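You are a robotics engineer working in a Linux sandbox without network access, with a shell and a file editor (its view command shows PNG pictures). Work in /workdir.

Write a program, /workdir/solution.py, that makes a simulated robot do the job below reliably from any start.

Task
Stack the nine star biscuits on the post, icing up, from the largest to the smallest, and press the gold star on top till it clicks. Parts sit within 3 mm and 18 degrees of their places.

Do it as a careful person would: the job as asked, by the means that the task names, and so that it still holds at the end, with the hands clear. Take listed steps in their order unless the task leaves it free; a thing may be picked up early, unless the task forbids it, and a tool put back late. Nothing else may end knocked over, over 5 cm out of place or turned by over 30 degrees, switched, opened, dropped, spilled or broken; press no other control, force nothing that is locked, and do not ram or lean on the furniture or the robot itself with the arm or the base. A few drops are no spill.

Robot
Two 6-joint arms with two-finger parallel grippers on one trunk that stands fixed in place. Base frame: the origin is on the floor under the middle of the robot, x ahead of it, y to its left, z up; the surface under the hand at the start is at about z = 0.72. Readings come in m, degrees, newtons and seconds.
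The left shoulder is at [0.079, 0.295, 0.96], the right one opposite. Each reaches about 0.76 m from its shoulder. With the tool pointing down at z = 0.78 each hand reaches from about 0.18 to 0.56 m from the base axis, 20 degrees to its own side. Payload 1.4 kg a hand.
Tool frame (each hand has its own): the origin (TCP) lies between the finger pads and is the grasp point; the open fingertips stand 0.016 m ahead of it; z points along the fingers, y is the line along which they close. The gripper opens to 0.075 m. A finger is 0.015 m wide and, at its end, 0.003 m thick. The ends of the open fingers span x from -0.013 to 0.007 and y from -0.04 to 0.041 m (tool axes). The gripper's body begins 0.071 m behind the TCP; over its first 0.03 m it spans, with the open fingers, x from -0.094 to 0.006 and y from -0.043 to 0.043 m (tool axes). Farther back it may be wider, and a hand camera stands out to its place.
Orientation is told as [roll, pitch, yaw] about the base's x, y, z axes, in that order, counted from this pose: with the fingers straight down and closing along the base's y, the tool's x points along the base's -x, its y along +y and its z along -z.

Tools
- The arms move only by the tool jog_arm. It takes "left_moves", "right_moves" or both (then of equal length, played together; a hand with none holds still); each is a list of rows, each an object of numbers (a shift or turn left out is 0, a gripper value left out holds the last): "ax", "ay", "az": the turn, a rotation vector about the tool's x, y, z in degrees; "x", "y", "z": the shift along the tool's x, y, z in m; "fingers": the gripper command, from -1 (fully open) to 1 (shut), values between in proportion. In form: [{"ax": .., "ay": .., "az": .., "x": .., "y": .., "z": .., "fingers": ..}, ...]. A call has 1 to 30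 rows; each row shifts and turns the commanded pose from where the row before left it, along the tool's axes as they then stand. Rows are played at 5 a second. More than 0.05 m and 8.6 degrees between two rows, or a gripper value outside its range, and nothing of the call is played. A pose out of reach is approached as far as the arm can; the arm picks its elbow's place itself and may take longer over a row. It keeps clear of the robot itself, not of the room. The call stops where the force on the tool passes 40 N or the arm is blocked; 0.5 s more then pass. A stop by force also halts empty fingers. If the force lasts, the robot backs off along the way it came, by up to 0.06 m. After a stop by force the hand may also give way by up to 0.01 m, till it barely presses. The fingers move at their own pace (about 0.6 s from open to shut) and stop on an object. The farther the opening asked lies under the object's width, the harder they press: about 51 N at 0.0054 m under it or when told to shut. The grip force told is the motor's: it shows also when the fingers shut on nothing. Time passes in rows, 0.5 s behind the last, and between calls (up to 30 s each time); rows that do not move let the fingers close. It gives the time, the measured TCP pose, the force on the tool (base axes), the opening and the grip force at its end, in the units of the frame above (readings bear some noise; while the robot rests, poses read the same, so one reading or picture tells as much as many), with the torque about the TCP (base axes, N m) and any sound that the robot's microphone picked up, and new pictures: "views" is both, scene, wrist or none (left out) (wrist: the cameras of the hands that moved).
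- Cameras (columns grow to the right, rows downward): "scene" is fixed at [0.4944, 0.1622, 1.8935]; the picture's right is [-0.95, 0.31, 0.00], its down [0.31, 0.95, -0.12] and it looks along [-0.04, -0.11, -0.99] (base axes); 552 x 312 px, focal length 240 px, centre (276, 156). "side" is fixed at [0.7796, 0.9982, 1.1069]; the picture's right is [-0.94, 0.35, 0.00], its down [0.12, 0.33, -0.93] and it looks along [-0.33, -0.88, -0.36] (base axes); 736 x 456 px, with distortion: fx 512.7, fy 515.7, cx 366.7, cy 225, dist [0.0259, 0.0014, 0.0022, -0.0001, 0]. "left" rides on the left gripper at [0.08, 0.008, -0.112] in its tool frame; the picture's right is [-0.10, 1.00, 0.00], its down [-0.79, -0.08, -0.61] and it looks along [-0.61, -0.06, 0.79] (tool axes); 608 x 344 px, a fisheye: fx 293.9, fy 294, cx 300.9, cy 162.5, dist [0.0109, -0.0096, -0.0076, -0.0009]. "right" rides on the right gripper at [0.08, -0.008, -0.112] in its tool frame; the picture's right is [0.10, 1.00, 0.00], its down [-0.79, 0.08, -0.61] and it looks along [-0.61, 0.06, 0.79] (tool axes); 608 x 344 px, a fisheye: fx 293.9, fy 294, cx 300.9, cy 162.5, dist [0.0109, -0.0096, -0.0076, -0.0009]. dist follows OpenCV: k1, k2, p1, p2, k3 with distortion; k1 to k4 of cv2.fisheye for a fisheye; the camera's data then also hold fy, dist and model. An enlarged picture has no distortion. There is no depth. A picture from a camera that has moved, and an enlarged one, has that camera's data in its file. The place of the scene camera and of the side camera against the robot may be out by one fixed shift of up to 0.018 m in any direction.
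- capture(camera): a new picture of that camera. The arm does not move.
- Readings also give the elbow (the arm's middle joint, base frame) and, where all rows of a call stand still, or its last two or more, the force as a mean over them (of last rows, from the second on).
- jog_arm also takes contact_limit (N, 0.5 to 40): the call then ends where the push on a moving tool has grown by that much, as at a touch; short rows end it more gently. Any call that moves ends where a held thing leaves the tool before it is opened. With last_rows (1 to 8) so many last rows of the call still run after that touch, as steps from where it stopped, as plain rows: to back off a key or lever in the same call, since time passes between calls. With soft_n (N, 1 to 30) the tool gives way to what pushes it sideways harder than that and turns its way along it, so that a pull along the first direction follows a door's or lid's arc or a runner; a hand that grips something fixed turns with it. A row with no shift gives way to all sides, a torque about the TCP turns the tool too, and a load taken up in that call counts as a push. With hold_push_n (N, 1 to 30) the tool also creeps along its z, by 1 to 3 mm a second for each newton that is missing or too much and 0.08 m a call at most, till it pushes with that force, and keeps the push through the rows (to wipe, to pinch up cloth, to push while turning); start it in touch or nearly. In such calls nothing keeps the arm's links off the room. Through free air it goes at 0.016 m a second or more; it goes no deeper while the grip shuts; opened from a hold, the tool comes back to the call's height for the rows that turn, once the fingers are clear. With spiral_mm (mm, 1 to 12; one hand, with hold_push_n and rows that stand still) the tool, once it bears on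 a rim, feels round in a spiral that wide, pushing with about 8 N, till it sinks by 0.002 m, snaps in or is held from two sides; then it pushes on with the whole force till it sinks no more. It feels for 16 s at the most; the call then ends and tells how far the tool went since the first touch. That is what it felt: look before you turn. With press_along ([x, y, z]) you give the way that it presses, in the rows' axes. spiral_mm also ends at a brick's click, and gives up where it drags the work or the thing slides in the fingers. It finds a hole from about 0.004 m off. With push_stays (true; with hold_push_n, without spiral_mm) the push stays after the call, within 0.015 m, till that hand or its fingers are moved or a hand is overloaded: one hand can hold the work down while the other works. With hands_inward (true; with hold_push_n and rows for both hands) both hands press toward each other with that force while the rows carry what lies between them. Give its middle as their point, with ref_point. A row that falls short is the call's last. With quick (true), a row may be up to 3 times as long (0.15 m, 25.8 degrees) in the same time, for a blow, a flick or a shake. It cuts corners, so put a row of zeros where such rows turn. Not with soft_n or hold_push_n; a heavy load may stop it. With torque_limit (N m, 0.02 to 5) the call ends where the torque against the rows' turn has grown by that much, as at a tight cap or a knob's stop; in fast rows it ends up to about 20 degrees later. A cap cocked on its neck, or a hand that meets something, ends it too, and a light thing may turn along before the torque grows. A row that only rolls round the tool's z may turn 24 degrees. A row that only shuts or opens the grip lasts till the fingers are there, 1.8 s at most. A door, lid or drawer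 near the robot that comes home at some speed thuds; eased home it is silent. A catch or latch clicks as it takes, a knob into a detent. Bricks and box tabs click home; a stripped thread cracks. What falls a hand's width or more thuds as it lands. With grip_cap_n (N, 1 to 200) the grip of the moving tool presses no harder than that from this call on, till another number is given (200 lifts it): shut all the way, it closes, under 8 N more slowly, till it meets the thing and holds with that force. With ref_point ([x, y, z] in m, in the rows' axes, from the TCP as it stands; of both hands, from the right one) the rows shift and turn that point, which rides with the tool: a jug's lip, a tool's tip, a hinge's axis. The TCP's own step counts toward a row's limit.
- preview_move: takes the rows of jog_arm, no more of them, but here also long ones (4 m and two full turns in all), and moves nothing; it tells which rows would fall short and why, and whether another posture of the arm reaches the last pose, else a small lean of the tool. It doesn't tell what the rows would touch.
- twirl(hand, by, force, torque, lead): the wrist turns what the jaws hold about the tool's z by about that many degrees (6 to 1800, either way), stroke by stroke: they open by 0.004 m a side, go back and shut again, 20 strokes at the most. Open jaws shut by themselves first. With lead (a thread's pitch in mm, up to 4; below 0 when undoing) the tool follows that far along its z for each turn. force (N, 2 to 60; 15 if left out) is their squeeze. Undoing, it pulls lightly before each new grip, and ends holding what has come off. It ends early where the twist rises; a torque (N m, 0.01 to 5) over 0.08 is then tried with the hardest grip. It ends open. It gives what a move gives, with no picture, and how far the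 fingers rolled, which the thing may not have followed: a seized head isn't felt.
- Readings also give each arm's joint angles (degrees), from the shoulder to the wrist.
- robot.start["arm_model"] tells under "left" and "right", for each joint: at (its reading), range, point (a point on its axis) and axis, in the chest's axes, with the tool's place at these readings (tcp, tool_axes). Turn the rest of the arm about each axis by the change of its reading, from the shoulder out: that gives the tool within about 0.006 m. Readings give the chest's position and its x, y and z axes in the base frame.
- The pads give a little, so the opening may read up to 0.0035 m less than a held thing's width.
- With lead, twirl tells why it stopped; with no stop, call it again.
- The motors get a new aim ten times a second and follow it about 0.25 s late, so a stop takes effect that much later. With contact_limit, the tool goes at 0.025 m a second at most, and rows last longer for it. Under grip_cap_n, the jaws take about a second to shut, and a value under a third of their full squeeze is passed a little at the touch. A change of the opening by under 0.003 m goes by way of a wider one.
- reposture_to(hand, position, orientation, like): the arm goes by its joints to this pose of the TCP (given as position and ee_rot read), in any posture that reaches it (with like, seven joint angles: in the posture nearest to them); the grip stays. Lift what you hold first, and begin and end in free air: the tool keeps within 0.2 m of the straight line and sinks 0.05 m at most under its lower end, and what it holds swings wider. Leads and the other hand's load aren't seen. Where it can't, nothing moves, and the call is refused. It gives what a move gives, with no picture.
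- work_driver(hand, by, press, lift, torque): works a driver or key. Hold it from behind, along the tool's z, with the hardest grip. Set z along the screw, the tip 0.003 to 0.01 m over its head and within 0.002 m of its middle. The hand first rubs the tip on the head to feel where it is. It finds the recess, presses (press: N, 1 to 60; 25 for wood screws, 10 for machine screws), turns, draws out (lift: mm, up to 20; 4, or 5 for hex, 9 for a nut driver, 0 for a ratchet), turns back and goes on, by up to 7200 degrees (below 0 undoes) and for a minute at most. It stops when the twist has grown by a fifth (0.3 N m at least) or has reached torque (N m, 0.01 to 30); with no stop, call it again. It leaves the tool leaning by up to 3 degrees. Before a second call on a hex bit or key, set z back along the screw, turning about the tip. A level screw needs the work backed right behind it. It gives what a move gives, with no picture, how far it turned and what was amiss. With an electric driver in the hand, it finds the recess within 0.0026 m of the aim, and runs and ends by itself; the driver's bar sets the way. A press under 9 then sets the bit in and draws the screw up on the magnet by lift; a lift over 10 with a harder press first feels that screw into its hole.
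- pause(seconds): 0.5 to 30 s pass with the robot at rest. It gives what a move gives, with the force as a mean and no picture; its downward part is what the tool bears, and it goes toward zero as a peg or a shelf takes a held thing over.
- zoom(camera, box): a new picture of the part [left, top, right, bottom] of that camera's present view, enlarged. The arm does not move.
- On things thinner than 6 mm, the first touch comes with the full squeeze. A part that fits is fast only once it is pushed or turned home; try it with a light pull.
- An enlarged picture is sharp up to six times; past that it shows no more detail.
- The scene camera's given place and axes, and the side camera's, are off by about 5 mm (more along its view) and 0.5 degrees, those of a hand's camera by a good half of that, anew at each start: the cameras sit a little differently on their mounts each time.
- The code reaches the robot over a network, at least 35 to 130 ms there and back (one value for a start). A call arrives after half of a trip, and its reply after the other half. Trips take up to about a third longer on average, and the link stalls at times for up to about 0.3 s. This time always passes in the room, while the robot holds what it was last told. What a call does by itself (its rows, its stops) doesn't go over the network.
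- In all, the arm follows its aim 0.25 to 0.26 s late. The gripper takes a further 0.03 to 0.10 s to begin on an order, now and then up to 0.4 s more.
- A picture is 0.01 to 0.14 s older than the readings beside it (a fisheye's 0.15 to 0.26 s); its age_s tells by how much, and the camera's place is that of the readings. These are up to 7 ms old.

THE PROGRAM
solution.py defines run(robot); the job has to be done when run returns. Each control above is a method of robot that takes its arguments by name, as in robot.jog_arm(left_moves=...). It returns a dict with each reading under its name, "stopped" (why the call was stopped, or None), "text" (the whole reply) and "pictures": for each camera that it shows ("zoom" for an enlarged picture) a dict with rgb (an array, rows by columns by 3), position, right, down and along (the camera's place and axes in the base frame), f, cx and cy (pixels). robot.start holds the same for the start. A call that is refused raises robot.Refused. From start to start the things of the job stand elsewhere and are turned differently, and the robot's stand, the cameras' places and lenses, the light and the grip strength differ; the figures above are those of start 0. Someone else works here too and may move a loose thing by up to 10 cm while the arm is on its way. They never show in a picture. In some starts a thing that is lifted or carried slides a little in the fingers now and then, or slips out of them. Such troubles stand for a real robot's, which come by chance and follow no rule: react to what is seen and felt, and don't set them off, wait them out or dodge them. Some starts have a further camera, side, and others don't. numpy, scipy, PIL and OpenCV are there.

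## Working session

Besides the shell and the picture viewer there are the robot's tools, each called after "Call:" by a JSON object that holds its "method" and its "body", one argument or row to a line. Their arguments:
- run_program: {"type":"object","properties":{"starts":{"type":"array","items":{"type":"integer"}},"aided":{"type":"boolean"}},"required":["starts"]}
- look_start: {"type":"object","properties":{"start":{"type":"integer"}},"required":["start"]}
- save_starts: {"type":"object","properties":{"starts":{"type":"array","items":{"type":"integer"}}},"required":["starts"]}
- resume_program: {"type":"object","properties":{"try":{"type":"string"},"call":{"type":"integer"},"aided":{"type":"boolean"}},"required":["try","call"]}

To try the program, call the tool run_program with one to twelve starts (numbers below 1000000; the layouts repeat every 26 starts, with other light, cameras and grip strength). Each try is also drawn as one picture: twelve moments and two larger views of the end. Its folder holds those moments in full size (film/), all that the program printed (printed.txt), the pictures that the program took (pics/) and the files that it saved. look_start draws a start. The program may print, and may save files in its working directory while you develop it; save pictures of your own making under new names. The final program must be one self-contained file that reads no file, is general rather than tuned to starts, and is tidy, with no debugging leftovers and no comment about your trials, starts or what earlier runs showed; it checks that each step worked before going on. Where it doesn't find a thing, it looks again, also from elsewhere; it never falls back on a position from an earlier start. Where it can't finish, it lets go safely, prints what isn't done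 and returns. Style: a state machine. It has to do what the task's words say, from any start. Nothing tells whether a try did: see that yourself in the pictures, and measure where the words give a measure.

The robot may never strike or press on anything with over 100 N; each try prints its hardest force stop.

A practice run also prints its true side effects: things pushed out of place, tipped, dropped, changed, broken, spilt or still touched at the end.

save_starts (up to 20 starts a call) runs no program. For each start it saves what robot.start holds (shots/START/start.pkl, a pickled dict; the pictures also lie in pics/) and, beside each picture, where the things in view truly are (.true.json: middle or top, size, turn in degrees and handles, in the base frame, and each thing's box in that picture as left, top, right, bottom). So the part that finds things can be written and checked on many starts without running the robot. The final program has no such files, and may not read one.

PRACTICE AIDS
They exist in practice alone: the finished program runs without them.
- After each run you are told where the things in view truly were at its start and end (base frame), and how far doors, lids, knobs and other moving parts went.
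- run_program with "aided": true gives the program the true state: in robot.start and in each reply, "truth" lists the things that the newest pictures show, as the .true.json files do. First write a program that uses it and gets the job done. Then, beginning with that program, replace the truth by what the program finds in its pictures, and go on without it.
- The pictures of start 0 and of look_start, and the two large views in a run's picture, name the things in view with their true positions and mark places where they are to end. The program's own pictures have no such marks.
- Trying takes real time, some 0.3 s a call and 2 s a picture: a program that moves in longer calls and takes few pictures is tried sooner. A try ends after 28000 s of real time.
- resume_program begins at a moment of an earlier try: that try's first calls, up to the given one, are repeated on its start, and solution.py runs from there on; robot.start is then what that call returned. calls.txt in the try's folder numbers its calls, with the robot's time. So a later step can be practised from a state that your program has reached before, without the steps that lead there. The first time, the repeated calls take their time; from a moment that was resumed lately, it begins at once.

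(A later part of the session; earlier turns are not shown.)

View /workdir/runs/002_start1/pics/000_side.png

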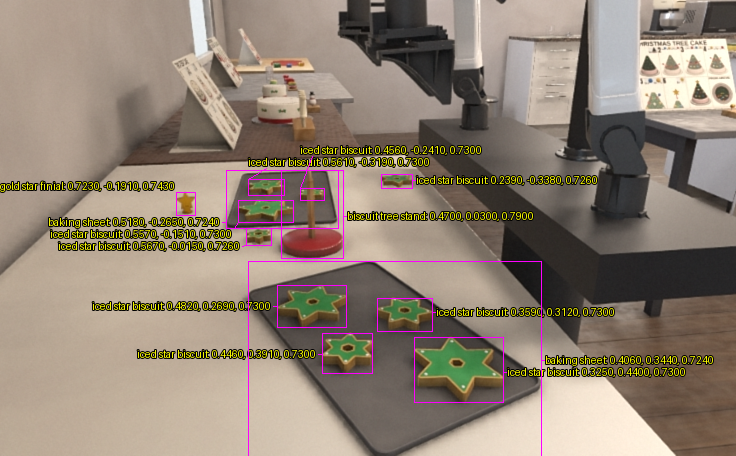

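```bash
cd /workdir; mkdir -p dev; cat > dev/summ.py <<'E'
import json,pickle,glob,numpy as np
for s in range(26):
    d=pickle.load(open(f'shots/{s}/start.pkl','rb'))
    th={}
    for f in glob.glob(f'shots/{s}/pics/*.true.json'):
        for t in json.load(open(f))['things']:
            th[(t['name'],tuple(t['centre']))]=t
    print('==',s,list(d['pictures']),'L',d['left_position'],'R',d['right_position'], 'scene',d['pictures']['scene']['position'],d['pictures']['scene']['f'], d['pictures']['scene']['rgb'].shape, d['pictures']['left']['rgb'].shape,d['pictures']['left']['f'])
    b=sorted([t for t in th.values() if 'iced' in t['name']],key=lambda t:-max(t['size'][:2]))
    print('  ',' '.join(f"{max(t['size'][:2])*1000:.0f}:({t['centre'][0]:.2f},{t['centre'][1]:.2f},{t['foot_top_z'][0]:.3f}{',T%d'%t['tilt'] if t['tilt'] else ''})" for t in b))
    for t in th.values():
        if 'iced' not in t['name']: print('     ',t['name'],t['centre'],t['size'],t['yaw'],t['tilt'])
E
python3 dev/summ.py
```

```text
== 0 ['scene', 'right', 'left', 'side'] L [0.3296, 0.2182, 1.0012] R [0.2609, -0.0776, 1.012] scene [0.4944 0.1622 1.8935] 240.1 (312, 552, 3) (344, 608, 3) 293.9
   116:(0.56,-0.09,0.724) 108:(0.55,0.52,0.724) 99:(0.64,0.10,0.720) 91:(0.52,-0.30,0.724) 83:(0.38,-0.35,0.720) 74:(0.43,0.36,0.724) 66:(0.53,0.31,0.724) 58:(0.36,-0.00,0.720) 50:(0.44,0.26,0.724)
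      gold star finial [0.645, -0.346, 0.747] [0.038, 0.022, 0.045] -88.0 0
      biscuit tree stand [0.47, 0.08, 0.79] [0.112, 0.112, 0.14] -90.0 0
      baking sheet [0.474, 0.409, 0.724] [0.38, 0.22, 0.009] -104.0 0
      baking sheet [0.539, -0.208, 0.724] [0.38, 0.22, 0.009] -85.0 0
== 1 ['scene', 'right', 'left', 'side'] L [0.2856, 0.1733, 1.0116] R [0.2717, -0.4474, 1.0106] scene [0.5556 0.2619 1.8238] 278.5 (312, 552, 3) (344, 608, 3) 293.9
   116:(0.56,-0.15,0.724) 108:(0.33,0.44,0.724) 99:(0.48,0.27,0.724) 91:(0.56,-0.32,0.724) 83:(0.24,-0.34,0.720) 74:(0.36,0.31,0.724) 66:(0.45,0.39,0.724) 58:(0.46,-0.24,0.724) 50:(0.57,-0.01,0.720)
      gold star finial [0.723, -0.191, 0.743] [0.038, 0.022, 0.045] -172.0 0
      baking sheet [0.406, 0.344, 0.724] [0.38, 0.22, 0.009] -68.0 0
      biscuit tree stand [0.47, 0.03, 0.79] [0.112, 0.112, 0.14] -90.0 0
      baking sheet [0.518, -0.265, 0.724] [0.38, 0.22, 0.009] -91.0 0
== 2 ['scene', 'right', 'left', 'side'] L [0.3612, 0.1598, 0.9436] R [0.352, -0.181, 0.9436] scene [ 0.6886 -0.3412  1.8505] 309.9 (312, 552, 3) (344, 608, 3) 293.9
   116:(0.67,-0.07,0.720) 108:(0.55,0.36,0.724) 99:(0.55,0.11,0.724) 91:(0.77,-0.49,0.720) 83:(0.29,-0.31,0.720) 74:(0.32,0.02,0.720) 66:(0.59,0.23,0.724) 58:(0.52,-0.22,0.724) 50:(0.40,0.16,0.720)
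      gold star finial [0.535, -0.448, 0.747] [0.038, 0.022, 0.045] -31.0 0
      biscuit tree stand [0.52, -0.07, 0.79] [0.112, 0.112, 0.14] -90.0 0
      baking sheet [0.582, 0.241, 0.724] [0.38, 0.22, 0.009] -91.0 0
      baking sheet [0.594, -0.357, 0.724] [0.38, 0.22, 0.009] -83.0 0
== 3 ['scene', 'right', 'left', 'side'] L [0.3055, 0.1371, 0.9809] R [0.3077, -0.1286, 0.9641] scene [0.5266 0.267  2.202 ] 404.5 (312, 552, 3) (344, 608, 3) 293.9
   116:(0.56,-0.18,0.724) 108:(0.39,0.38,0.724) 99:(0.42,0.13,0.724) 91:(0.57,-0.33,0.724) 83:(0.36,-0.35,0.720) 74:(0.67,0.02,0.720) 66:(0.47,0.28,0.724) 58:(0.30,-0.09,0.720) 50:(0.33,0.22,0.724)
      gold star finial [0.684, -0.49, 0.743] [0.038, 0.022, 0.045] 171.0 0
      biscuit tree stand [0.47, -0.02, 0.79] [0.112, 0.112, 0.14] -90.0 0
      baking sheet [0.416, 0.256, 0.724] [0.38, 0.22, 0.009] -98.0 0
      baking sheet [0.52, -0.295, 0.724] [0.38, 0.22, 0.009] -90.0 0
== 4 ['scene', 'right', 'left', 'side'] L [0.3569, 0.1667, 0.9435] R [0.2688, -0.4556, 0.974] scene [ 0.6177 -0.1079  1.8728] 348.0 (312, 552, 3) (344, 608, 3) 293.9
   116:(0.59,-0.10,0.724) 108:(0.53,0.51,0.724) 99:(0.53,0.25,0.724) 91:(0.61,-0.26,0.724) 83:(0.52,-0.35,0.724) 74:(0.50,0.38,0.724) 66:(0.65,0.10,0.720) 58:(0.27,-0.06,0.720) 50:(0.32,0.14,0.720)
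      gold star finial [0.669, -0.365, 0.747] [0.038, 0.022, 0.045] -8.0 0
      biscuit tree stand [0.47, 0.08, 0.79] [0.112, 0.112, 0.14] -90.0 0
      baking sheet [0.556, 0.388, 0.724] [0.38, 0.22, 0.009] -97.0 0
== 5 ['scene', 'right', 'left', 'side'] L [0.2307, 0.4963, 1.0175] R [0.3248, -0.078, 0.9431] scene [0.3243 0.3764 1.849 ] 243.0 (312, 552, 3) (344, 608, 3) 293.9
   116:(0.53,-0.08,0.724) 108:(0.41,0.51,0.724) 99:(0.58,0.31,0.720) 91:(0.28,-0.12,0.720) 83:(0.55,-0.48,0.720) 74:(0.38,0.38,0.724) 66:(0.49,0.41,0.724) 58:(0.63,0.11,0.720) 50:(0.39,0.29,0.724)
      gold star finial [0.737, -0.005, 0.743] [0.038, 0.022, 0.045] -18.0 0
      biscuit tree stand [0.47, 0.08, 0.79] [0.112, 0.112, 0.14] -90.0 0
      baking sheet [0.52, -0.195, 0.724] [0.38, 0.22, 0.009] -90.0 0
      baking sheet [0.431, 0.389, 0.724] [0.38, 0.22, 0.009] -96.0 0
== 6 ['scene', 'right', 'left', 'side'] L [0.3509, 0.1804, 0.9435] R [0.3236, -0.0798, 0.9434] scene [ 0.5662 -0.0667  2.2431] 428.6 (312, 552, 3) (344, 608, 3) 293.9
   116:(0.66,0.04,0.720) 108:(0.44,0.49,0.724) 99:(0.50,0.23,0.724) 91:(0.57,-0.13,0.724) 83:(0.29,-0.19,0.720) 74:(0.42,0.36,0.724) 66:(0.66,0.15,0.720) 58:(0.55,-0.28,0.724) 50:(0.37,0.11,0.720)
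      gold star finial [0.759, -0.331, 0.743] [0.038, 0.022, 0.045] -136.0 0
      biscuit tree stand [0.47, 0.08, 0.79] [0.112, 0.112, 0.14] -90.0 0
      baking sheet [0.52, -0.195, 0.724] [0.38, 0.22, 0.009] -90.0 0
      baking sheet [0.478, 0.372, 0.724] [0.38, 0.22, 0.009] -91.0 0
== 7 ['scene', 'right', 'left', 'side'] L [0.2893, 0.567, 0.9447] R [0.2857, -0.4282, 1.003] scene [0.192  0.073  1.8734] 416.8 (312, 552, 3) (344, 608, 3) 293.9
   116:(0.43,-0.07,0.724) 108:(0.48,0.51,0.724) 99:(0.57,0.30,0.724) 91:(0.44,-0.22,0.724) 83:(0.34,-0.31,0.724) 74:(0.47,0.38,0.724) 66:(0.36,0.31,0.720) 58:(0.60,0.06,0.720) 50:(0.64,0.15,0.720)
      gold star finial [0.661, -0.244, 0.743] [0.038, 0.022, 0.045] 75.0 0
      baking sheet [0.523, 0.396, 0.724] [0.38, 0.22, 0.009] -89.0 0
      baking sheet [0.39, -0.184, 0.724] [0.38, 0.22, 0.009] -92.0 0
      peppermint stick [0.39, 0.955, 0.754] [0.012, 0.012, 0.11] 0.0 90
      wooden rest [0.39, 0.955, 0.747] [0.028, 0.088, 0.014] 0.0 0
== 8 ['scene', 'right', 'left', 'side'] L [0.2846, 0.1748, 1.002] R [0.3551, -0.4823, 0.9422] scene [0.7298 0.2558 1.8453] 336.8 (312, 552, 3) (344, 608, 3) 293.9
   116:(0.63,-0.05,0.724) 108:(0.53,0.51,0.724) 99:(0.57,0.37,0.724) 91:(0.64,-0.22,0.724) 83:(0.51,-0.27,0.724) 74:(0.37,0.48,0.725) 66:(0.63,0.18,0.720) 58:(0.49,-0.06,0.720) 50:(0.34,0.10,0.720)
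      gold star finial [0.381, -0.144, 0.743] [0.038, 0.022, 0.045] 87.0 0
      biscuit tree stand [0.47, 0.13, 0.79] [0.112, 0.112, 0.14] -90.0 0
      cake pillar [0.445, -0.795, 0.794] [0.023, 0.023, 0.136] -90.0 0
      cake pillar [0.445, -0.845, 0.794] [0.023, 0.023, 0.136] -90.0 0
      cake pillar [0.445, -0.895, 0.794] [0.023, 0.023, 0.136] -90.0 0
      baking sheet [0.493, 0.451, 0.724] [0.38, 0.22, 0.009] -71.0 0
      pillar holder [0.445, -0.87, 0.74] [0.21, 0.07, 0.04] -90.0 0
== 9 ['scene', 'right', 'left', 'side'] L [0.3254, 0.0783, 0.9433] R [0.3458, -0.1893, 0.9432] scene [ 0.6522 -0.2133  1.8167] 265.7 (312, 552, 3) (344, 608, 3) 293.9
   116:(0.56,-0.18,0.724) 108:(0.51,0.38,0.724) 99:(0.59,0.13,0.724) 91:(0.73,-0.25,0.720) 83:(0.47,-0.42,0.724) 74:(0.49,0.25,0.724) 66:(0.36,0.21,0.720) 58:(0.29,-0.28,0.720) 50:(0.31,-0.01,0.720)
      gold star finial [0.774, -0.402, 0.743] [0.038, 0.022, 0.045] 5.0 0
      biscuit tree stand [0.47, -0.02, 0.79] [0.112, 0.112, 0.14] -90.0 0
      baking sheet [0.52, -0.295, 0.724] [0.38, 0.22, 0.009] -90.0 0
      baking sheet [0.548, 0.261, 0.724] [0.38, 0.22, 0.009] -92.0 0
== 10 ['scene', 'right', 'left', 'side'] L [0.3271, 0.2216, 0.9429] R [0.3176, -0.1014, 0.9437] scene [0.6875 0.261  1.8112] 293.4 (312, 552, 3) (344, 608, 3) 293.9
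   116:(0.69,0.03,0.720) 108:(0.48,0.47,0.724) 99:(0.56,0.26,0.724) 91:(0.62,-0.15,0.724) 83:(0.51,-0.33,0.724) 74:(0.37,0.28,0.720) 66:(0.76,0.22,0.720) 58:(0.50,-0.10,0.724) 50:(0.37,0.08,0.720)
      gold star finial [0.295, -0.1, 0.743] [0.038, 0.022, 0.045] 66.0 0
      biscuit tree stand [0.47, 0.08, 0.79] [0.112, 0.112, 0.14] -90.0 0
      baking sheet [0.52, 0.355, 0.724] [0.38, 0.22, 0.009] -90.0 0
      baking sheet [0.564, -0.203, 0.724] [0.38, 0.22, 0.009] -92.0 0
== 11 ['scene', 'right', 'left', 'side'] L [0.3077, 0.2469, 1.0008] R [0.2708, -0.0388, 0.9432] scene [ 0.4389 -0.1137  1.853 ] 275.2 (312, 552, 3) (344, 608, 3) 293.9
   116:(0.66,0.12,0.720) 108:(0.49,0.46,0.724) 99:(0.56,0.31,0.724) 91:(0.51,-0.29,0.724) 83:(0.31,-0.12,0.720) 74:(0.28,0.21,0.720) 66:(0.71,0.26,0.720) 58:(0.57,-0.03,0.724) 50:(0.47,0.31,0.724)
      gold star finial [0.559, -0.413, 0.743] [0.038, 0.022, 0.045] 136.0 0
      biscuit tree stand [0.47, 0.13, 0.79] [0.112, 0.112, 0.14] -90.0 0
      baking sheet [0.52, -0.145, 0.724] [0.38, 0.22, 0.009] -90.0 0
      baking sheet [0.52, 0.405, 0.724] [0.38, 0.22, 0.009] -90.0 0
== 12 ['scene', 'right', 'left', 'side'] L [0.3529, 0.178, 0.9435] R [0.2822, -0.4339, 0.9912] scene [0.2832 0.2072 1.8424] 323.6 (312, 552, 3) (344, 608, 3) 293.9
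   116:(0.59,-0.16,0.724) 108:(0.41,0.49,0.724) 99:(0.42,0.28,0.724) 91:(0.72,-0.33,0.720) 83:(0.55,-0.30,0.724) 74:(0.28,0.37,0.720) 66:(0.51,0.39,0.724) 58:(0.37,-0.04,0.720) 50:(0.36,0.11,0.720)
      gold star finial [0.347, -0.194, 0.743] [0.038, 0.022, 0.045] -155.0 0
      biscuit tree stand [0.47, 0.08, 0.79] [0.112, 0.112, 0.14] -90.0 0
      baking sheet [0.434, 0.364, 0.724] [0.38, 0.22, 0.009] -99.0 0
== 13 ['scene', 'right', 'left', 'side'] L [0.3303, 0.2172, 0.9436] R [0.3072, -0.1291, 0.9857] scene [0.7444 0.3101 1.8341] 247.6 (312, 552, 3) (344, 608, 3) 293.9
   116:(0.50,-0.08,0.724) 108:(0.57,0.49,0.724) 99:(0.59,0.26,0.724) 91:(0.55,-0.23,0.724) 83:(0.42,-0.45,0.720) 74:(0.38,0.22,0.720) 66:(0.66,0.40,0.724) 58:(0.43,-0.21,0.724) 50:(0.62,0.09,0.720)
      gold star finial [0.73, -0.307, 0.743] [0.038, 0.022, 0.045] -41.0 0
      biscuit tree stand [0.47, 0.08, 0.79] [0.112, 0.112, 0.14] -90.0 0
      baking sheet [0.498, -0.196, 0.724] [0.38, 0.22, 0.009] -86.0 0
      baking sheet [0.601, 0.371, 0.724] [0.38, 0.22, 0.009] -92.0 0
== 14 ['scene', 'right', 'left', 'side'] L [0.3136, 0.236, 0.9986] R [0.2886, -0.4202, 0.9968] scene [0.4739 0.1338 1.866 ] 360.4 (312, 552, 3) (344, 608, 3) 293.9
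   116:(0.69,0.02,0.720) 108:(0.48,0.47,0.724) 99:(0.56,0.26,0.724) 91:(0.53,-0.23,0.724) 83:(0.54,-0.36,0.724) 74:(0.35,0.11,0.720) 66:(0.77,0.37,0.720) 58:(0.29,-0.12,0.720) 50:(0.44,0.32,0.724)
      gold star finial [0.583, -0.051, 0.747] [0.038, 0.022, 0.045] -151.0 0
      biscuit tree stand [0.47, 0.08, 0.79] [0.112, 0.112, 0.14] -90.0 0
      baking sheet [0.52, 0.355, 0.724] [0.38, 0.22, 0.009] -90.0 0
      baking sheet [0.57, -0.227, 0.724] [0.38, 0.22, 0.009] -82.0 0
== 15 ['scene', 'right', 'left', 'side'] L [0.3161, 0.108, 0.9448] R [0.2986, -0.1493, 0.986] scene [ 0.6003 -0.2885  1.8426] 297.8 (312, 552, 3) (344, 608, 3) 293.9
   116:(0.51,-0.24,0.724) 108:(0.35,0.39,0.724) 99:(0.45,0.17,0.724) 91:(0.48,-0.40,0.724) 83:(0.35,-0.44,0.724) 74:(0.61,-0.04,0.720) 66:(0.47,0.34,0.724) 58:(0.38,-0.33,0.724) 50:(0.77,0.21,0.720)
      gold star finial [0.661, -0.53, 0.743] [0.038, 0.022, 0.045] 18.0 0
      biscuit tree stand [0.47, -0.02, 0.79] [0.112, 0.112, 0.14] -90.0 0
      baking sheet [0.429, 0.292, 0.724] [0.38, 0.22, 0.009] -68.0 0
      baking sheet [0.435, -0.335, 0.724] [0.38, 0.22, 0.009] -108.0 0
== 16 ['scene', 'right', 'left', 'side'] L [0.2652, 0.4555, 1.0132] R [0.31, -0.1226, 0.9804] scene [0.7004 0.1669 1.8213] 286.9 (312, 552, 3) (344, 608, 3) 293.9
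   116:(0.48,-0.17,0.724) 108:(0.53,0.42,0.724) 99:(0.66,-0.00,0.720) 91:(0.57,-0.33,0.724) 83:(0.47,-0.42,0.724) 74:(0.34,0.17,0.720) 66:(0.59,0.26,0.724) 58:(0.27,-0.35,0.720) 50:(0.51,0.27,0.724)
      gold star finial [0.744, -0.233, 0.743] [0.038, 0.022, 0.045] -105.0 0
      biscuit tree stand [0.47, -0.02, 0.79] [0.112, 0.112, 0.14] -90.0 0
      baking sheet [0.52, -0.295, 0.724] [0.38, 0.22, 0.009] -90.0 0
      baking sheet [0.553, 0.296, 0.724] [0.38, 0.22, 0.009] -98.0 0
== 17 ['scene', 'right', 'left', 'side'] L [0.3142, 0.2391, 0.9432] R [0.3582, -0.4844, 0.9423] scene [0.5268 0.0995 1.8916] 282.5 (312, 552, 3) (344, 608, 3) 293.9
   116:(0.58,-0.07,0.724) 108:(0.53,0.48,0.724) 99:(0.57,0.23,0.724) 91:(0.59,-0.23,0.724) 83:(0.49,-0.32,0.724) 74:(0.52,0.35,0.724) 66:(0.63,0.39,0.724) 58:(0.35,0.02,0.720) 50:(0.33,0.14,0.720)
      gold star finial [0.524, -0.448, 0.743] [0.038, 0.022, 0.045] -178.0 0
      biscuit tree stand [0.47, 0.08, 0.79] [0.112, 0.112, 0.14] -90.0 0
      baking sheet [0.571, 0.362, 0.724] [0.38, 0.22, 0.009] -89.0 0
      cake pillar [0.445, -0.845, 0.794] [0.023, 0.023, 0.136] -90.0 0
      baking sheet [0.542, -0.186, 0.724] [0.38, 0.22, 0.009] -92.0 0
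      cake pillar [0.445, -0.895, 0.794] [0.023, 0.023, 0.136] -90.0 0
== 18 ['scene', 'right', 'left', 'side'] L [0.3015, 0.1445, 0.9976] R [0.302, -0.1419, 0.98] scene [0.7    0.1789 1.8439] 285.2 (312, 552, 3) (344, 608, 3) 293.9
   116:(0.67,-0.16,0.724) 108:(0.50,0.43,0.724) 99:(0.57,0.20,0.724) 91:(0.58,-0.34,0.724) 83:(0.54,-0.50,0.720) 74:(0.26,0.26,0.720) 66:(0.59,0.34,0.724) 58:(0.58,-0.02,0.720) 50:(0.48,0.21,0.724)
      gold star finial [0.308, -0.124, 0.743] [0.038, 0.022, 0.045] 170.0 0
      biscuit tree stand [0.47, 0.03, 0.79] [0.112, 0.112, 0.14] -90.0 0
      baking sheet [0.539, 0.311, 0.724] [0.38, 0.22, 0.009] -89.0 0
      baking sheet [0.614, -0.272, 0.724] [0.38, 0.22, 0.009] -98.0 0
== 19 ['scene', 'right', 'left', 'side'] L [0.3402, 0.1988, 0.9728] R [0.3611, -0.4733, 0.9416] scene [0.6535 0.3529 1.8045] 265.2 (312, 552, 3) (344, 608, 3) 293.9
   116:(0.59,-0.10,0.724) 108:(0.48,0.47,0.724) 99:(0.56,0.26,0.724) 91:(0.58,-0.25,0.724) 83:(0.47,-0.33,0.724) 74:(0.24,0.29,0.720) 66:(0.78,0.31,0.720) 58:(0.48,-0.21,0.724) 50:(0.48,0.37,0.724)
      gold star finial [0.282, -0.218, 0.743] [0.038, 0.022, 0.045] -54.0 0
      biscuit tree stand [0.47, 0.08, 0.79] [0.112, 0.112, 0.14] -90.0 0
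      baking sheet [0.52, 0.355, 0.724] [0.38, 0.22, 0.009] -90.0 0
      baking sheet [0.538, -0.206, 0.724] [0.38, 0.22, 0.009] -98.0 0
      cake pillar [0.445, -0.845, 0.794] [0.023, 0.023, 0.136] -90.0 0
== 20 ['scene', 'right', 'left', 'side'] L [0.2321, 0.4983, 1.0155] R [0.2676, -0.0573, 0.9733] scene [ 0.3442 -0.104   1.9234] 277.8 (312, 552, 3) (344, 608, 3) 293.9
   116:(0.47,-0.07,0.724) 108:(0.53,0.48,0.724) 99:(0.60,0.26,0.724) 91:(0.48,-0.23,0.724) 83:(0.38,-0.32,0.724) 74:(0.51,0.35,0.724) 66:(0.62,0.38,0.724) 58:(0.42,-0.48,0.720) 50:(0.34,0.19,0.720)
      gold star finial [0.625, -0.379, 0.743] [0.038, 0.022, 0.045] 21.0 0
      baking sheet [0.432, -0.188, 0.724] [0.38, 0.22, 0.009] -91.0 0
      biscuit tree stand [0.47, 0.08, 0.79] [0.112, 0.112, 0.14] -90.0 0
== 21 ['scene', 'right', 'left', 'side'] L [0.3213, 0.084, 0.9435] R [0.238, -0.4885, 0.9859] scene [0.2338 0.0459 1.8841] 368.9 (312, 552, 3) (344, 608, 3) 293.9
   116:(0.47,-0.19,0.724) 108:(0.52,0.42,0.724) 99:(0.63,0.20,0.724) 91:(0.54,-0.33,0.724) 83:(0.47,-0.45,0.724) 74:(0.52,0.28,0.724) 66:(0.31,0.03,0.720) 58:(0.35,-0.20,0.724) 50:(0.65,0.00,0.720)
      gold star finial [0.449, -0.33, 0.747] [0.038, 0.022, 0.045] -17.0 0
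      biscuit tree stand [0.52, -0.02, 0.79] [0.112, 0.112, 0.14] -90.0 0
      baking sheet [0.477, -0.308, 0.724] [0.38, 0.22, 0.009] -70.0 0
      baking sheet [0.578, 0.292, 0.724] [0.38, 0.22, 0.009] -85.0 0
== 22 ['scene', 'right', 'left', 'side'] L [0.3798, 0.2431, 0.9428] R [0.3185, -0.097, 0.9435] scene [ 0.7028 -0.1556  1.8227] 428.6 (312, 552, 3) (344, 608, 3) 293.9
   116:(0.64,0.03,0.720) 108:(0.44,0.51,0.724) 99:(0.55,0.31,0.724) 91:(0.59,-0.18,0.724) 83:(0.49,-0.36,0.724) 74:(0.44,0.38,0.724) 66:(0.54,0.43,0.724) 58:(0.36,-0.07,0.720) 50:(0.67,0.20,0.720)
      gold star finial [0.317, -0.236, 0.743] [0.038, 0.022, 0.045] -132.0 0
      biscuit tree stand [0.47, 0.08, 0.79] [0.112, 0.112, 0.14] -90.0 0
      baking sheet [0.491, 0.399, 0.724] [0.38, 0.22, 0.009] -84.0 0
      baking sheet [0.544, -0.231, 0.724] [0.38, 0.22, 0.009] -89.0 0
== 23 ['scene', 'right', 'left', 'side'] L [0.3286, 0.2176, 0.9426] R [0.3676, -0.4625, 0.9427] scene [ 0.7807 -0.0441  1.8286] 412.0 (312, 552, 3) (344, 608, 3) 293.9
   116:(0.47,-0.08,0.724) 108:(0.43,0.53,0.724) 99:(0.53,0.31,0.724) 91:(0.57,-0.23,0.724) 83:(0.47,-0.33,0.724) 74:(0.62,0.14,0.720) 66:(0.53,0.44,0.724) 58:(0.29,-0.19,0.720) 50:(0.67,0.24,0.720)
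      gold star finial [0.681, -0.275, 0.743] [0.038, 0.022, 0.045] 128.0 0
      biscuit tree stand [0.47, 0.08, 0.79] [0.112, 0.112, 0.14] -90.0 0
      baking sheet [0.48, 0.409, 0.724] [0.38, 0.22, 0.009] -87.0 0
      baking sheet [0.52, -0.195, 0.724] [0.38, 0.22, 0.009] -90.0 0
      cake pillar [0.445, -0.845, 0.794] [0.023, 0.023, 0.136] -90.0 0
== 24 ['scene', 'right', 'left', 'side'] L [0.319, 0.2322, 1.0171] R [0.3555, -0.4887, 0.9428] scene [ 0.7192 -0.0343  1.8411] 428.6 (312, 552, 3) (344, 608, 3) 293.9
   116:(0.50,-0.09,0.724) 108:(0.48,0.47,0.724) 99:(0.56,0.26,0.724) 91:(0.42,-0.29,0.724) 83:(0.29,-0.33,0.720) 74:(0.35,0.24,0.720) 66:(0.60,0.38,0.724) 58:(0.38,-0.19,0.724) 50:(0.60,0.11,0.720)
      gold star finial [0.605, -0.438, 0.743] [0.038, 0.022, 0.045] -39.0 0
      biscuit tree stand [0.47, 0.08, 0.79] [0.112, 0.112, 0.14] -90.0 0
      baking sheet [0.446, -0.214, 0.724] [0.38, 0.22, 0.009] -89.0 0
      baking sheet [0.52, 0.355, 0.724] [0.38, 0.22, 0.009] -90.0 0
      cake pillar [0.445, -0.845, 0.794] [0.023, 0.023, 0.136] -90.0 0
      cake pillar [0.445, -0.895, 0.794] [0.023, 0.023, 0.136] -90.0 0
== 25 ['scene', 'right', 'left', 'side'] L [0.3094, 0.2469, 1.0072] R [0.3659, -0.4723, 0.9429] scene [ 0.7588 -0.0805  1.8342] 428.6 (312, 552, 3) (344, 608, 3) 293.9
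   116:(0.69,0.04,0.720) 108:(0.52,0.47,0.724) 99:(0.62,0.26,0.724) 91:(0.47,-0.18,0.724) 83:(0.53,-0.32,0.724) 74:(0.33,0.18,0.720) 66:(0.62,0.39,0.724) 58:(0.32,-0.19,0.720) 50:(0.51,0.21,0.724)
      gold star finial [0.548, -0.46, 0.743] [0.038, 0.022, 0.045] -36.0 0
      biscuit tree stand [0.47, 0.08, 0.79] [0.112, 0.112, 0.14] -90.0 0
      baking sheet [0.531, -0.203, 0.724] [0.38, 0.22, 0.009] -92.0 0
      baking sheet [0.567, 0.358, 0.724] [0.38, 0.22, 0.009] -84.0 0
      cake pillar [0.445, -0.845, 0.794] [0.023, 0.023, 0.136] -90.0 0
```

```bash
cd /workdir; cat > dev/mont.py <<'E'
import cv2,sys,numpy as np
def mont(files,cols,out,scale=1,labels=None):
    ims=[cv2.imread(f) if isinstance(f,str) else f for f in files]
    h=max(i.shape[0] for i in ims); w=max(i.shape[1] for i in ims)
    rows=(len(ims)+cols-1)//cols
    M=np.zeros((rows*h,cols*w,3),np.uint8)
    for k,i in enumerate(ims):
        i=i.copy()
        if labels: cv2.putText(i,str(labels[k]),(3,14),0,0.5,(0,255,255),1)
        M[k//cols*h:k//cols*h+i.shape[0],k%cols*w:k%cols*w+i.shape[1]]=i
    if scale!=1: M=cv2.resize(M,None,fx=scale,fy=scale,interpolation=cv2.INTER_AREA if scale<1 else cv2.INTER_CUBIC)
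    cv2.imwrite(out,M)
if __name__=='__main__':
    import os
    mont(sys.argv[4:],int(sys.argv[2]),sys.argv[1],float(sys.argv[3]),[os.path.basename(f)[:-4] for f in sys.argv[4:]])
E
cd dev; python3 -c "
from mont import *
mont([f'../shots/{s}/pics/000_scene.png' for s in range(0,26)],4,'m1.png',0.9,list(range(26)))
"
```

```text
(no output)
```

View /workdir/dev/m1.png

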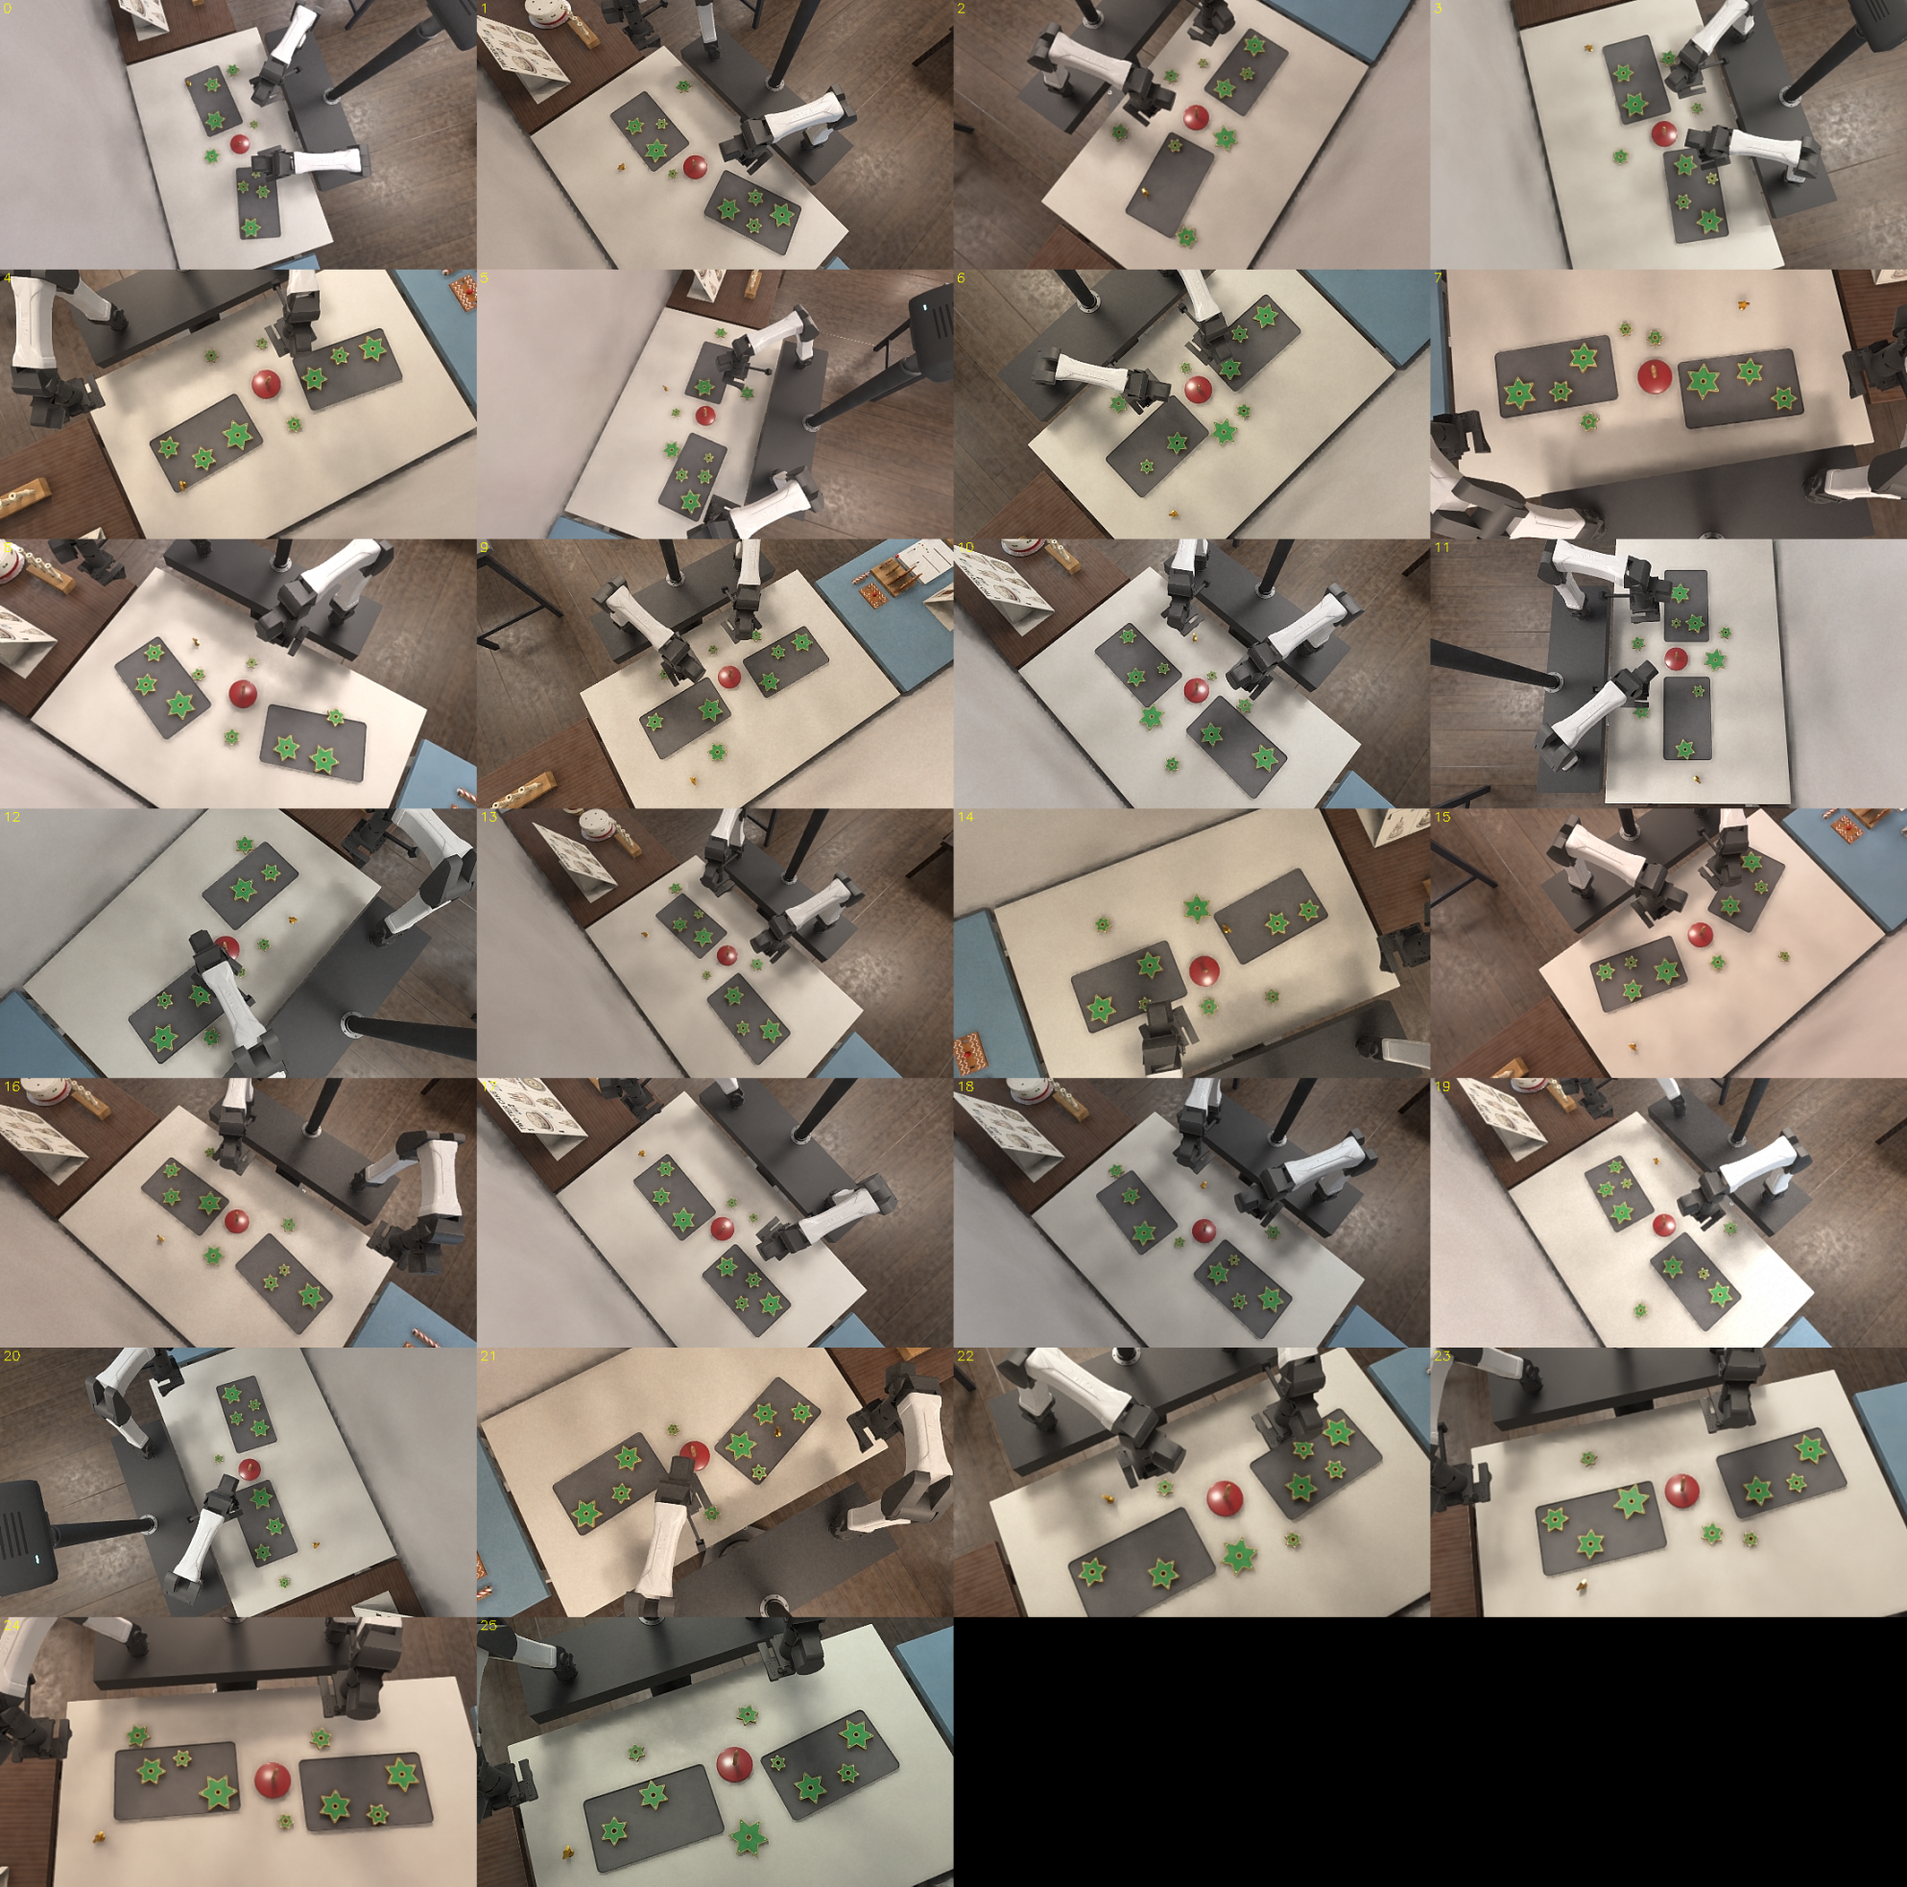

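```bash
cd /workdir; cat > solution.py <<'E'
import numpy as np
def run(robot):
    print(robot.start.keys())
    print([m for m in dir(robot) if not m.startswith('_')])
    r=robot.zoom(camera='side',box=[270,160,370,265]); print({k:(v if k!='pictures' else {c:{a:(b if a!='rgb' else b.shape) for a,b in p.items()} for c,p in v.items()}) for k,v in r.items()})
    robot.zoom(camera='side',box=[165,185,210,222])
    robot.zoom(camera='side',box=[400,325,520,410])
    robot.zoom(camera='side',box=[310,325,385,380])
    r=robot.zoom(camera='left',box=[200,100,400,250]);print({k:(v if k!='pictures' else {c:{a:(b if a!='rgb' else b.shape) for a,b in p.items()} for c,p in v.items()}) for k,v in r.items()})
    r=robot.zoom(camera='scene',box=[100,80,400,300]);print({k:(v if k!='pictures' else {c:{a:(b if a!='rgb' else b.shape) for a,b in p.items()} for c,p in v.items()}) for k,v in r.items()})
    r=robot.capture(camera='left');print({k:(v if k!='pictures' else {c:{a:(b if a!='rgb' else b.shape) for a,b in p.items()} for c,p in v.items()}) for k,v in r.items()})
    r=robot.jog_arm(left_moves=[{'z':0.02},{'z':0.02},{},{}]);print(r)
    r=robot.preview_move(left_moves=[{'z':0.2,'x':-0.45}]);print(r)
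E
```

```text
(no output)
```

Call:
{"method": "run_program", "body": {
  "starts": [1],
  "aided": true
}}

```text
start 1: the program ran to its end; ended at 2 s after 9 calls; force stops 0; side effects: none; picture: runs/004_start1/film.png
truly, at the start (base frame, m): iced star biscuit middle [0.557, -0.151, 0.73], turned -72.0 degrees; iced star biscuit middle [0.325, 0.44, 0.73], turned -9.0 degrees; iced star biscuit middle [0.482, 0.269, 0.73], turned -49.0 degrees; iced star biscuit middle [0.561, -0.319, 0.73], turned 8.0 degrees; iced star biscuit middle [0.239, -0.338, 0.726], turned 147.0 degrees; iced star biscuit middle [0.359, 0.312, 0.73], turned -45.0 degrees; iced star biscuit middle [0.446, 0.391, 0.73], turned -42.0 degrees; iced star biscuit middle [0.456, -0.241, 0.73], turned -69.0 degrees; iced star biscuit middle [0.567, -0.015, 0.726], turned 95.0 degrees; gold star finial middle [0.723, -0.191, 0.743], turned -172.0 degrees; baking sheet middle [0.406, 0.344, 0.724], turned -68.0 degrees; biscuit tree stand middle [0.47, 0.03, 0.79], turned -90.0 degrees; baking sheet middle [0.518, -0.265, 0.724], turned -91.0 degrees
truly, at the end (base frame, m): iced star biscuit middle [0.557, -0.151, 0.73], turned -72.0 degrees; iced star biscuit middle [0.325, 0.44, 0.73], turned -9.0 degrees; iced star biscuit middle [0.482, 0.269, 0.73], turned -49.0 degrees; iced star biscuit middle [0.561, -0.319, 0.73], turned 8.0 degrees; iced star biscuit middle [0.239, -0.338, 0.726], turned 147.0 degrees; iced star biscuit middle [0.359, 0.312, 0.73], turned -45.0 degrees; iced star biscuit middle [0.446, 0.391, 0.73], turned -42.0 degrees; iced star biscuit middle [0.456, -0.241, 0.73], turned -69.0 degrees; iced star biscuit middle [0.567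, -0.015, 0.726], turned 95.0 degrees; gold star finial middle [0.723, -0.191, 0.743], turned -172.0 degrees; baking sheet middle [0.406, 0.344, 0.724], turned -68.0 degrees; biscuit tree stand middle [0.47, 0.03, 0.79], turned -90.0 degrees; baking sheet middle [0.518, -0.265, 0.724], turned -91.0 degrees
op_z': [0.72, 0.86]}, {'name': 'baking sheet', 'centre': [0.518, -0.265, 0.724], 'size': [0.38, 0.22, 0.009], 'yaw': -91.0, 'tilt': 0, 'foot_top_z': [0.72, 0.729]}], 'pictures': {}}
{'stopped': None, 'text': 'left hand would fall short: row 1 (row 1: joint 4 at its end (1 is at the shoulder); short by 0.241 m and 0.0 degrees; no clear posture reaches the last pose from here)', 'left hand would fall short': 'row 1 (row 1: joint 4 at its end (1 is at the shoulder); short by 0.241 m and 0.0 degrees; no clear posture reaches the last pose from here)', 'truth': [{'name': 'iced star biscuit', 'centre': [0.557, -0.151, 0.73], 'size': [0.116, 0.102, 0.012], 'yaw': -72.0, 'tilt': 0, 'foot_top_z': [0.724, 0.736]}, {'name': 'iced star biscuit', 'centre': [0.325, 0.44, 0.73], 'size': [0.094, 0.108, 0.012], 'yaw': -9.0, 'tilt': 0, 'foot_top_z': [0.724, 0.736]}, {'name': 'iced star biscuit', 'centre': [0.482, 0.269, 0.73], 'size': [0.099, 0.087, 0.012], 'yaw': -49.0, 'tilt': 0, 'foot_top_z': [0.724, 0.736]}, {'name': 'iced star biscuit', 'centre': [0.561, -0.319, 0.73], 'size': [0.08, 0.091, 0.012], 'yaw': 8.0, 'tilt': 0, 'foot_top_z': [0.724, 0.736]}, {'name': 'iced star biscuit', 'centre': [0.239, -0.338, 0.726], 'size': [0.083, 0.073, 0.012], 'yaw': 147.0, 'tilt': 0, 'foot_top_z': [0.72, 0.732]}, {'name': 'iced star biscuit', 'centre': [0.359, 0.312, 0.73], 'size': [0.066, 0.074, 0.012], 'yaw': -45.0, 'tilt': 0, 'foot_top_z': [0.724, 0.736]}, {'name': 'iced star biscuit', 'centre':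 [0.446, 0.391, 0.73], 'size': [0.066, 0.058, 0.012], 'yaw': -42.0, 'tilt': 0, 'foot_top_z': [0.724, 0.736]}, {'name': 'iced star biscuit', 'centre': [0.456, -0.241, 0.73], 'size': [0.051, 0.058, 0.012], 'yaw': -69.0, 'tilt': 0, 'foot_top_z': [0.724, 0.736]}, {'name': 'iced star biscuit', 'centre': [0.567, -0.015, 0.726], 'size': [0.05, 0.044, 0.012], 'yaw': 95.0, 'tilt': 0, 'foot_top_z': [0.72, 0.732]}, {'name': 'gold star finial', 'centre': [0.723, -0.191, 0.743], 'size': [0.038, 0.022, 0.045], 'yaw': -172.0, 'tilt': 0, 'foot_top_z': [0.72, 0.765]}, {'name': 'baking sheet', 'centre': [0.406, 0.344, 0.724], 'size': [0.38, 0.22, 0.009], 'yaw': -68.0, 'tilt': 0, 'foot_top_z': [0.72, 0.729]}, {'name': 'biscuit tree stand', 'centre': [0.47, 0.03, 0.79], 'size': [0.112, 0.112, 0.14], 'yaw': -90.0, 'tilt': 0, 'foot_top_z': [0.72, 0.86]}, {'name': 'baking sheet', 'centre': [0.518, -0.265, 0.724], 'size': [0.38, 0.22, 0.009], 'yaw': -91.0, 'tilt': 0, 'foot_top_z': [0.72, 0.729]}], 'pictures': {}}
```

```bash
cd /workdir; ls -R runs/004_start1; cat runs/004_start1/calls.txt; sed -e "s/'truth': \[[^@]*\], 'pictures'/ TRUTH 'pictures'/" runs/004_start1/printed.txt | cut -c1-1800; cd runs/004_start1/pics; python3 ../../../dev/mont.py /workdir/dev/m.png 2 1 $(ls *zoom*.png | head -6)
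```

```text
runs/004_start1:
calls.txt
film
film.png
pics
printed.txt
solution.py

runs/004_start1/film:
00_0s.png
01_0s.png
02_0s.png
03_0s.png
04_0s.png
05_0s.png
06_2s.png
07_2s.png
08_2s.png
09_2s.png
10_2s.png
11_2s.png

runs/004_start1/pics:
000_left.json
000_left.png
000_right.json
000_right.png
000_scene.json
000_scene.png
000_side.json
000_side.png
001_zoom.json
001_zoom.png
002_zoom.json
002_zoom.png
003_zoom.json
003_zoom.png
004_zoom.json
004_zoom.png
005_zoom.json
005_zoom.png
006_zoom.json
006_zoom.png
007_left.json
007_left.png
1 0.1 s zoom
2 0.2 s zoom
3 0.3 s zoom
4 0.4 s zoom
5 0.5 s zoom
6 0.6 s zoom
7 0.7 s capture
8 2.1 s jog_arm
9 2.2 s preview_move
dict_keys(['stopped', 'text', 't', 'left_position', 'left_ee_rot', 'left_wrist_force', 'left_moment', 'left_opening', 'left_finger_force', 'left_joint angles', 'left_elbow', 'right_position', 'right_ee_rot', 'right_wrist_force', 'right_moment', 'right_opening', 'right_finger_force', 'right_joint angles', 'right_elbow', 'chest position', 'chest axes', 'truth', 'pictures', 'arm_model'])
['Refused', 'start']
{'stopped': None, 'text': '4.35 times; it has an f, cx and cy of its own', '4.35 times; it has an f, cx and cy of its own': '',  TRUTH 'pictures': {'zoom': {'position': array([0.5049, 0.9612, 1.118 ]), 'right': array([-0.9897,  0.1431,  0.    ]), 'down': array([ 0.0499,  0.345 , -0.9373]), 'along': array([-0.1341, -0.9276, -0.3486]), 'f': 2388.6, 'cx': 570.9, 'cy': 281.3, 'age_s': 0.035, 'rgb': (454, 736, 3)}}}
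{'stopped': None, 'text': '2.84 times; it has an f, cx and cy of its own', '2.84 times; it has an f, cx and cy of its own': '',  TRUTH 'pictures': {'zoom': {'position': array([0.2056, 0.1831, 1.1232]), 'right': array([ 0.0988,  0.9951, -0.0069]), 'down': array([ 0.7863, -0.0738,  0.6134]), 'along': array([ 0.6099, -0.066 , -0.7897]), 'f': 833.8, 'cx': 306.8, 'cy': 264.3, 'age_s': 0.206, 'rgb': (608, 608, 3)}}}
{'stopped': None, 'text': '1.42 times; it has an f, cx and cy of its own', '1.42 times; it has an f, cx and cy of its own': '',  TRUTH 'pictures': {'zoom': {'position': array([0.5556, 0.2619, 1.8238]), 'right': array([-0.7447,  0.6674,  0.    ]), 'down': array([ 0.6266,  0.6992, -0.3443]), 'along': array([-0.2298, -0.2564, -0.9389]), 'f': 394.9, 'cx': 312.9, 'cy': 107.8, 'age_s': 0.05, 'rgb': (312, 552, 3)}}}
{'stopped': None, 'text': 'taken', 'taken': '',  TRUTH 'pictures': {'left': {'position': array([0.2056, 0.1831, 1.1232]), 'right': array([ 0.0988,  0.9951, -0.0069]), 'down': array([ 0.7863, -0.0738,  0.6134]), 'along': array([ 0.6099, -0.066 , -0.7897]), 'f': 293.9, 'cx': 300.9, 'cy': 162.5, 'fy': 294.0, 'dist': array([ 0.0109, -0.0096, -0.0076, -0.0009]), 'model': 'fisheye', 'age_s': 0.216, 'rgb': (344, 608, 3)}}}
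{'stopped': None, 'text': "t: 2.1\nleft_position: [0.2857, 0.1729, 0.9719]\nleft_ee_rot: [-0.4, 0.0, 0.0]\nleft_wrist_force: [1.3, -0.2, 0.8]\nleft_mean force: [0.34, 0.04, 0.38]\nleft_moment: [-0.02, 0.01, 0.01]\nleft_opening: 0.075\nleft_finger_force: 0.2\nleft_joint angles: [25.1, 5.6, 0.0, 100.6, 73.7, 89.7, 25.1]\nleft_elbow: [0.1011, 0.2809, 1.223]\nright_position: [0.2717, -0.4473, 1.0106]\nright_ee_rot: [-0.7, -0.1, -0.1]\nright_wrist_force: [1.4, 0.5, -1.1]\nright_mean force: [-0.1, -0.06, -0.13]\nright_moment: [-0.01, 0.04, 0.01]\nright_opening: 0.075\nright_finger_force: 0.1\nright_joint angles: [-29.6, 4.9, 0.0, 92.5, 82.1, 90.6, -29.5]\nright_elbow: [0.097, -0.321, 1.2229]\nleft joints allow a turn about the tool's z of: [150.0, -90.0]\nchest position: [0.0001, -0.0001, 0.9599]\nchest axes: [[1.0, 0.0, 0.0], [0.0, 1.0, 0.0], [0.0, 0.0, 1.0]]", 't': 2.1, 'left_position': [0.2857, 0.1729, 0.9719], 'left_ee_rot': [-0.4, 0.0, 0.0], 'left_wrist_force': [1.3, -0.2, 0.8], 'left_mean force': [0.34, 0.04, 0.38], 'left_moment': [-0.02, 0.01, 0.01], 'left_opening': 0.075, 'left_finger_force': 0.2, 'left_joint angles': [25.1, 5.6, 0.0, 100.6, 73.7, 89.7, 25.1], 'left_elbow': [0.1011, 0.2809, 1.223], 'right_position': [0.2717, -0.4473, 1.0106], 'right_ee_rot': [-0.7, -0.1, -0.1], 'right_wrist_force': [1.4, 0.5, -1.1], 'right_mean force': [-0.1, -0.06, -0.13], 'right_moment': [-0.01, 0.04, 0.01], 'right_opening': 0.075, 'right_finger_force': 0.1, 'right_joint angles': [-29.6, 4.9, 0.0, 92.5, 82.1, 90.6, -29.5], 'right_elbow': [0.097, -0.321, 1.2229], "left joints allow a turn about the tool's z of": [150.0, -90.0], 'chest position': [0.0001, -0.0001, 0.9599], 'chest axes': [[1.0, 0.0, 0.0], [0.0, 1.0, 0.0], [0.0, 0.0, 1.0]],  TRUTH 'pictures': {}}
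{'stopped': None, 'text': 'left hand would fall short: row 1 (row 1: joint 4 at its end (1 is at the shoulder); short by 0.241 m and 0.0 degrees; no clear posture reaches the last pose from here)', 'left hand would fall short': 'row 1 (row 1: joint 4 at its end (1 is at the shoulder); short by 0.241 m and 0.0 degrees; no clear posture reaches the last pose from here)',  TRUTH 'pictures': {}}
```

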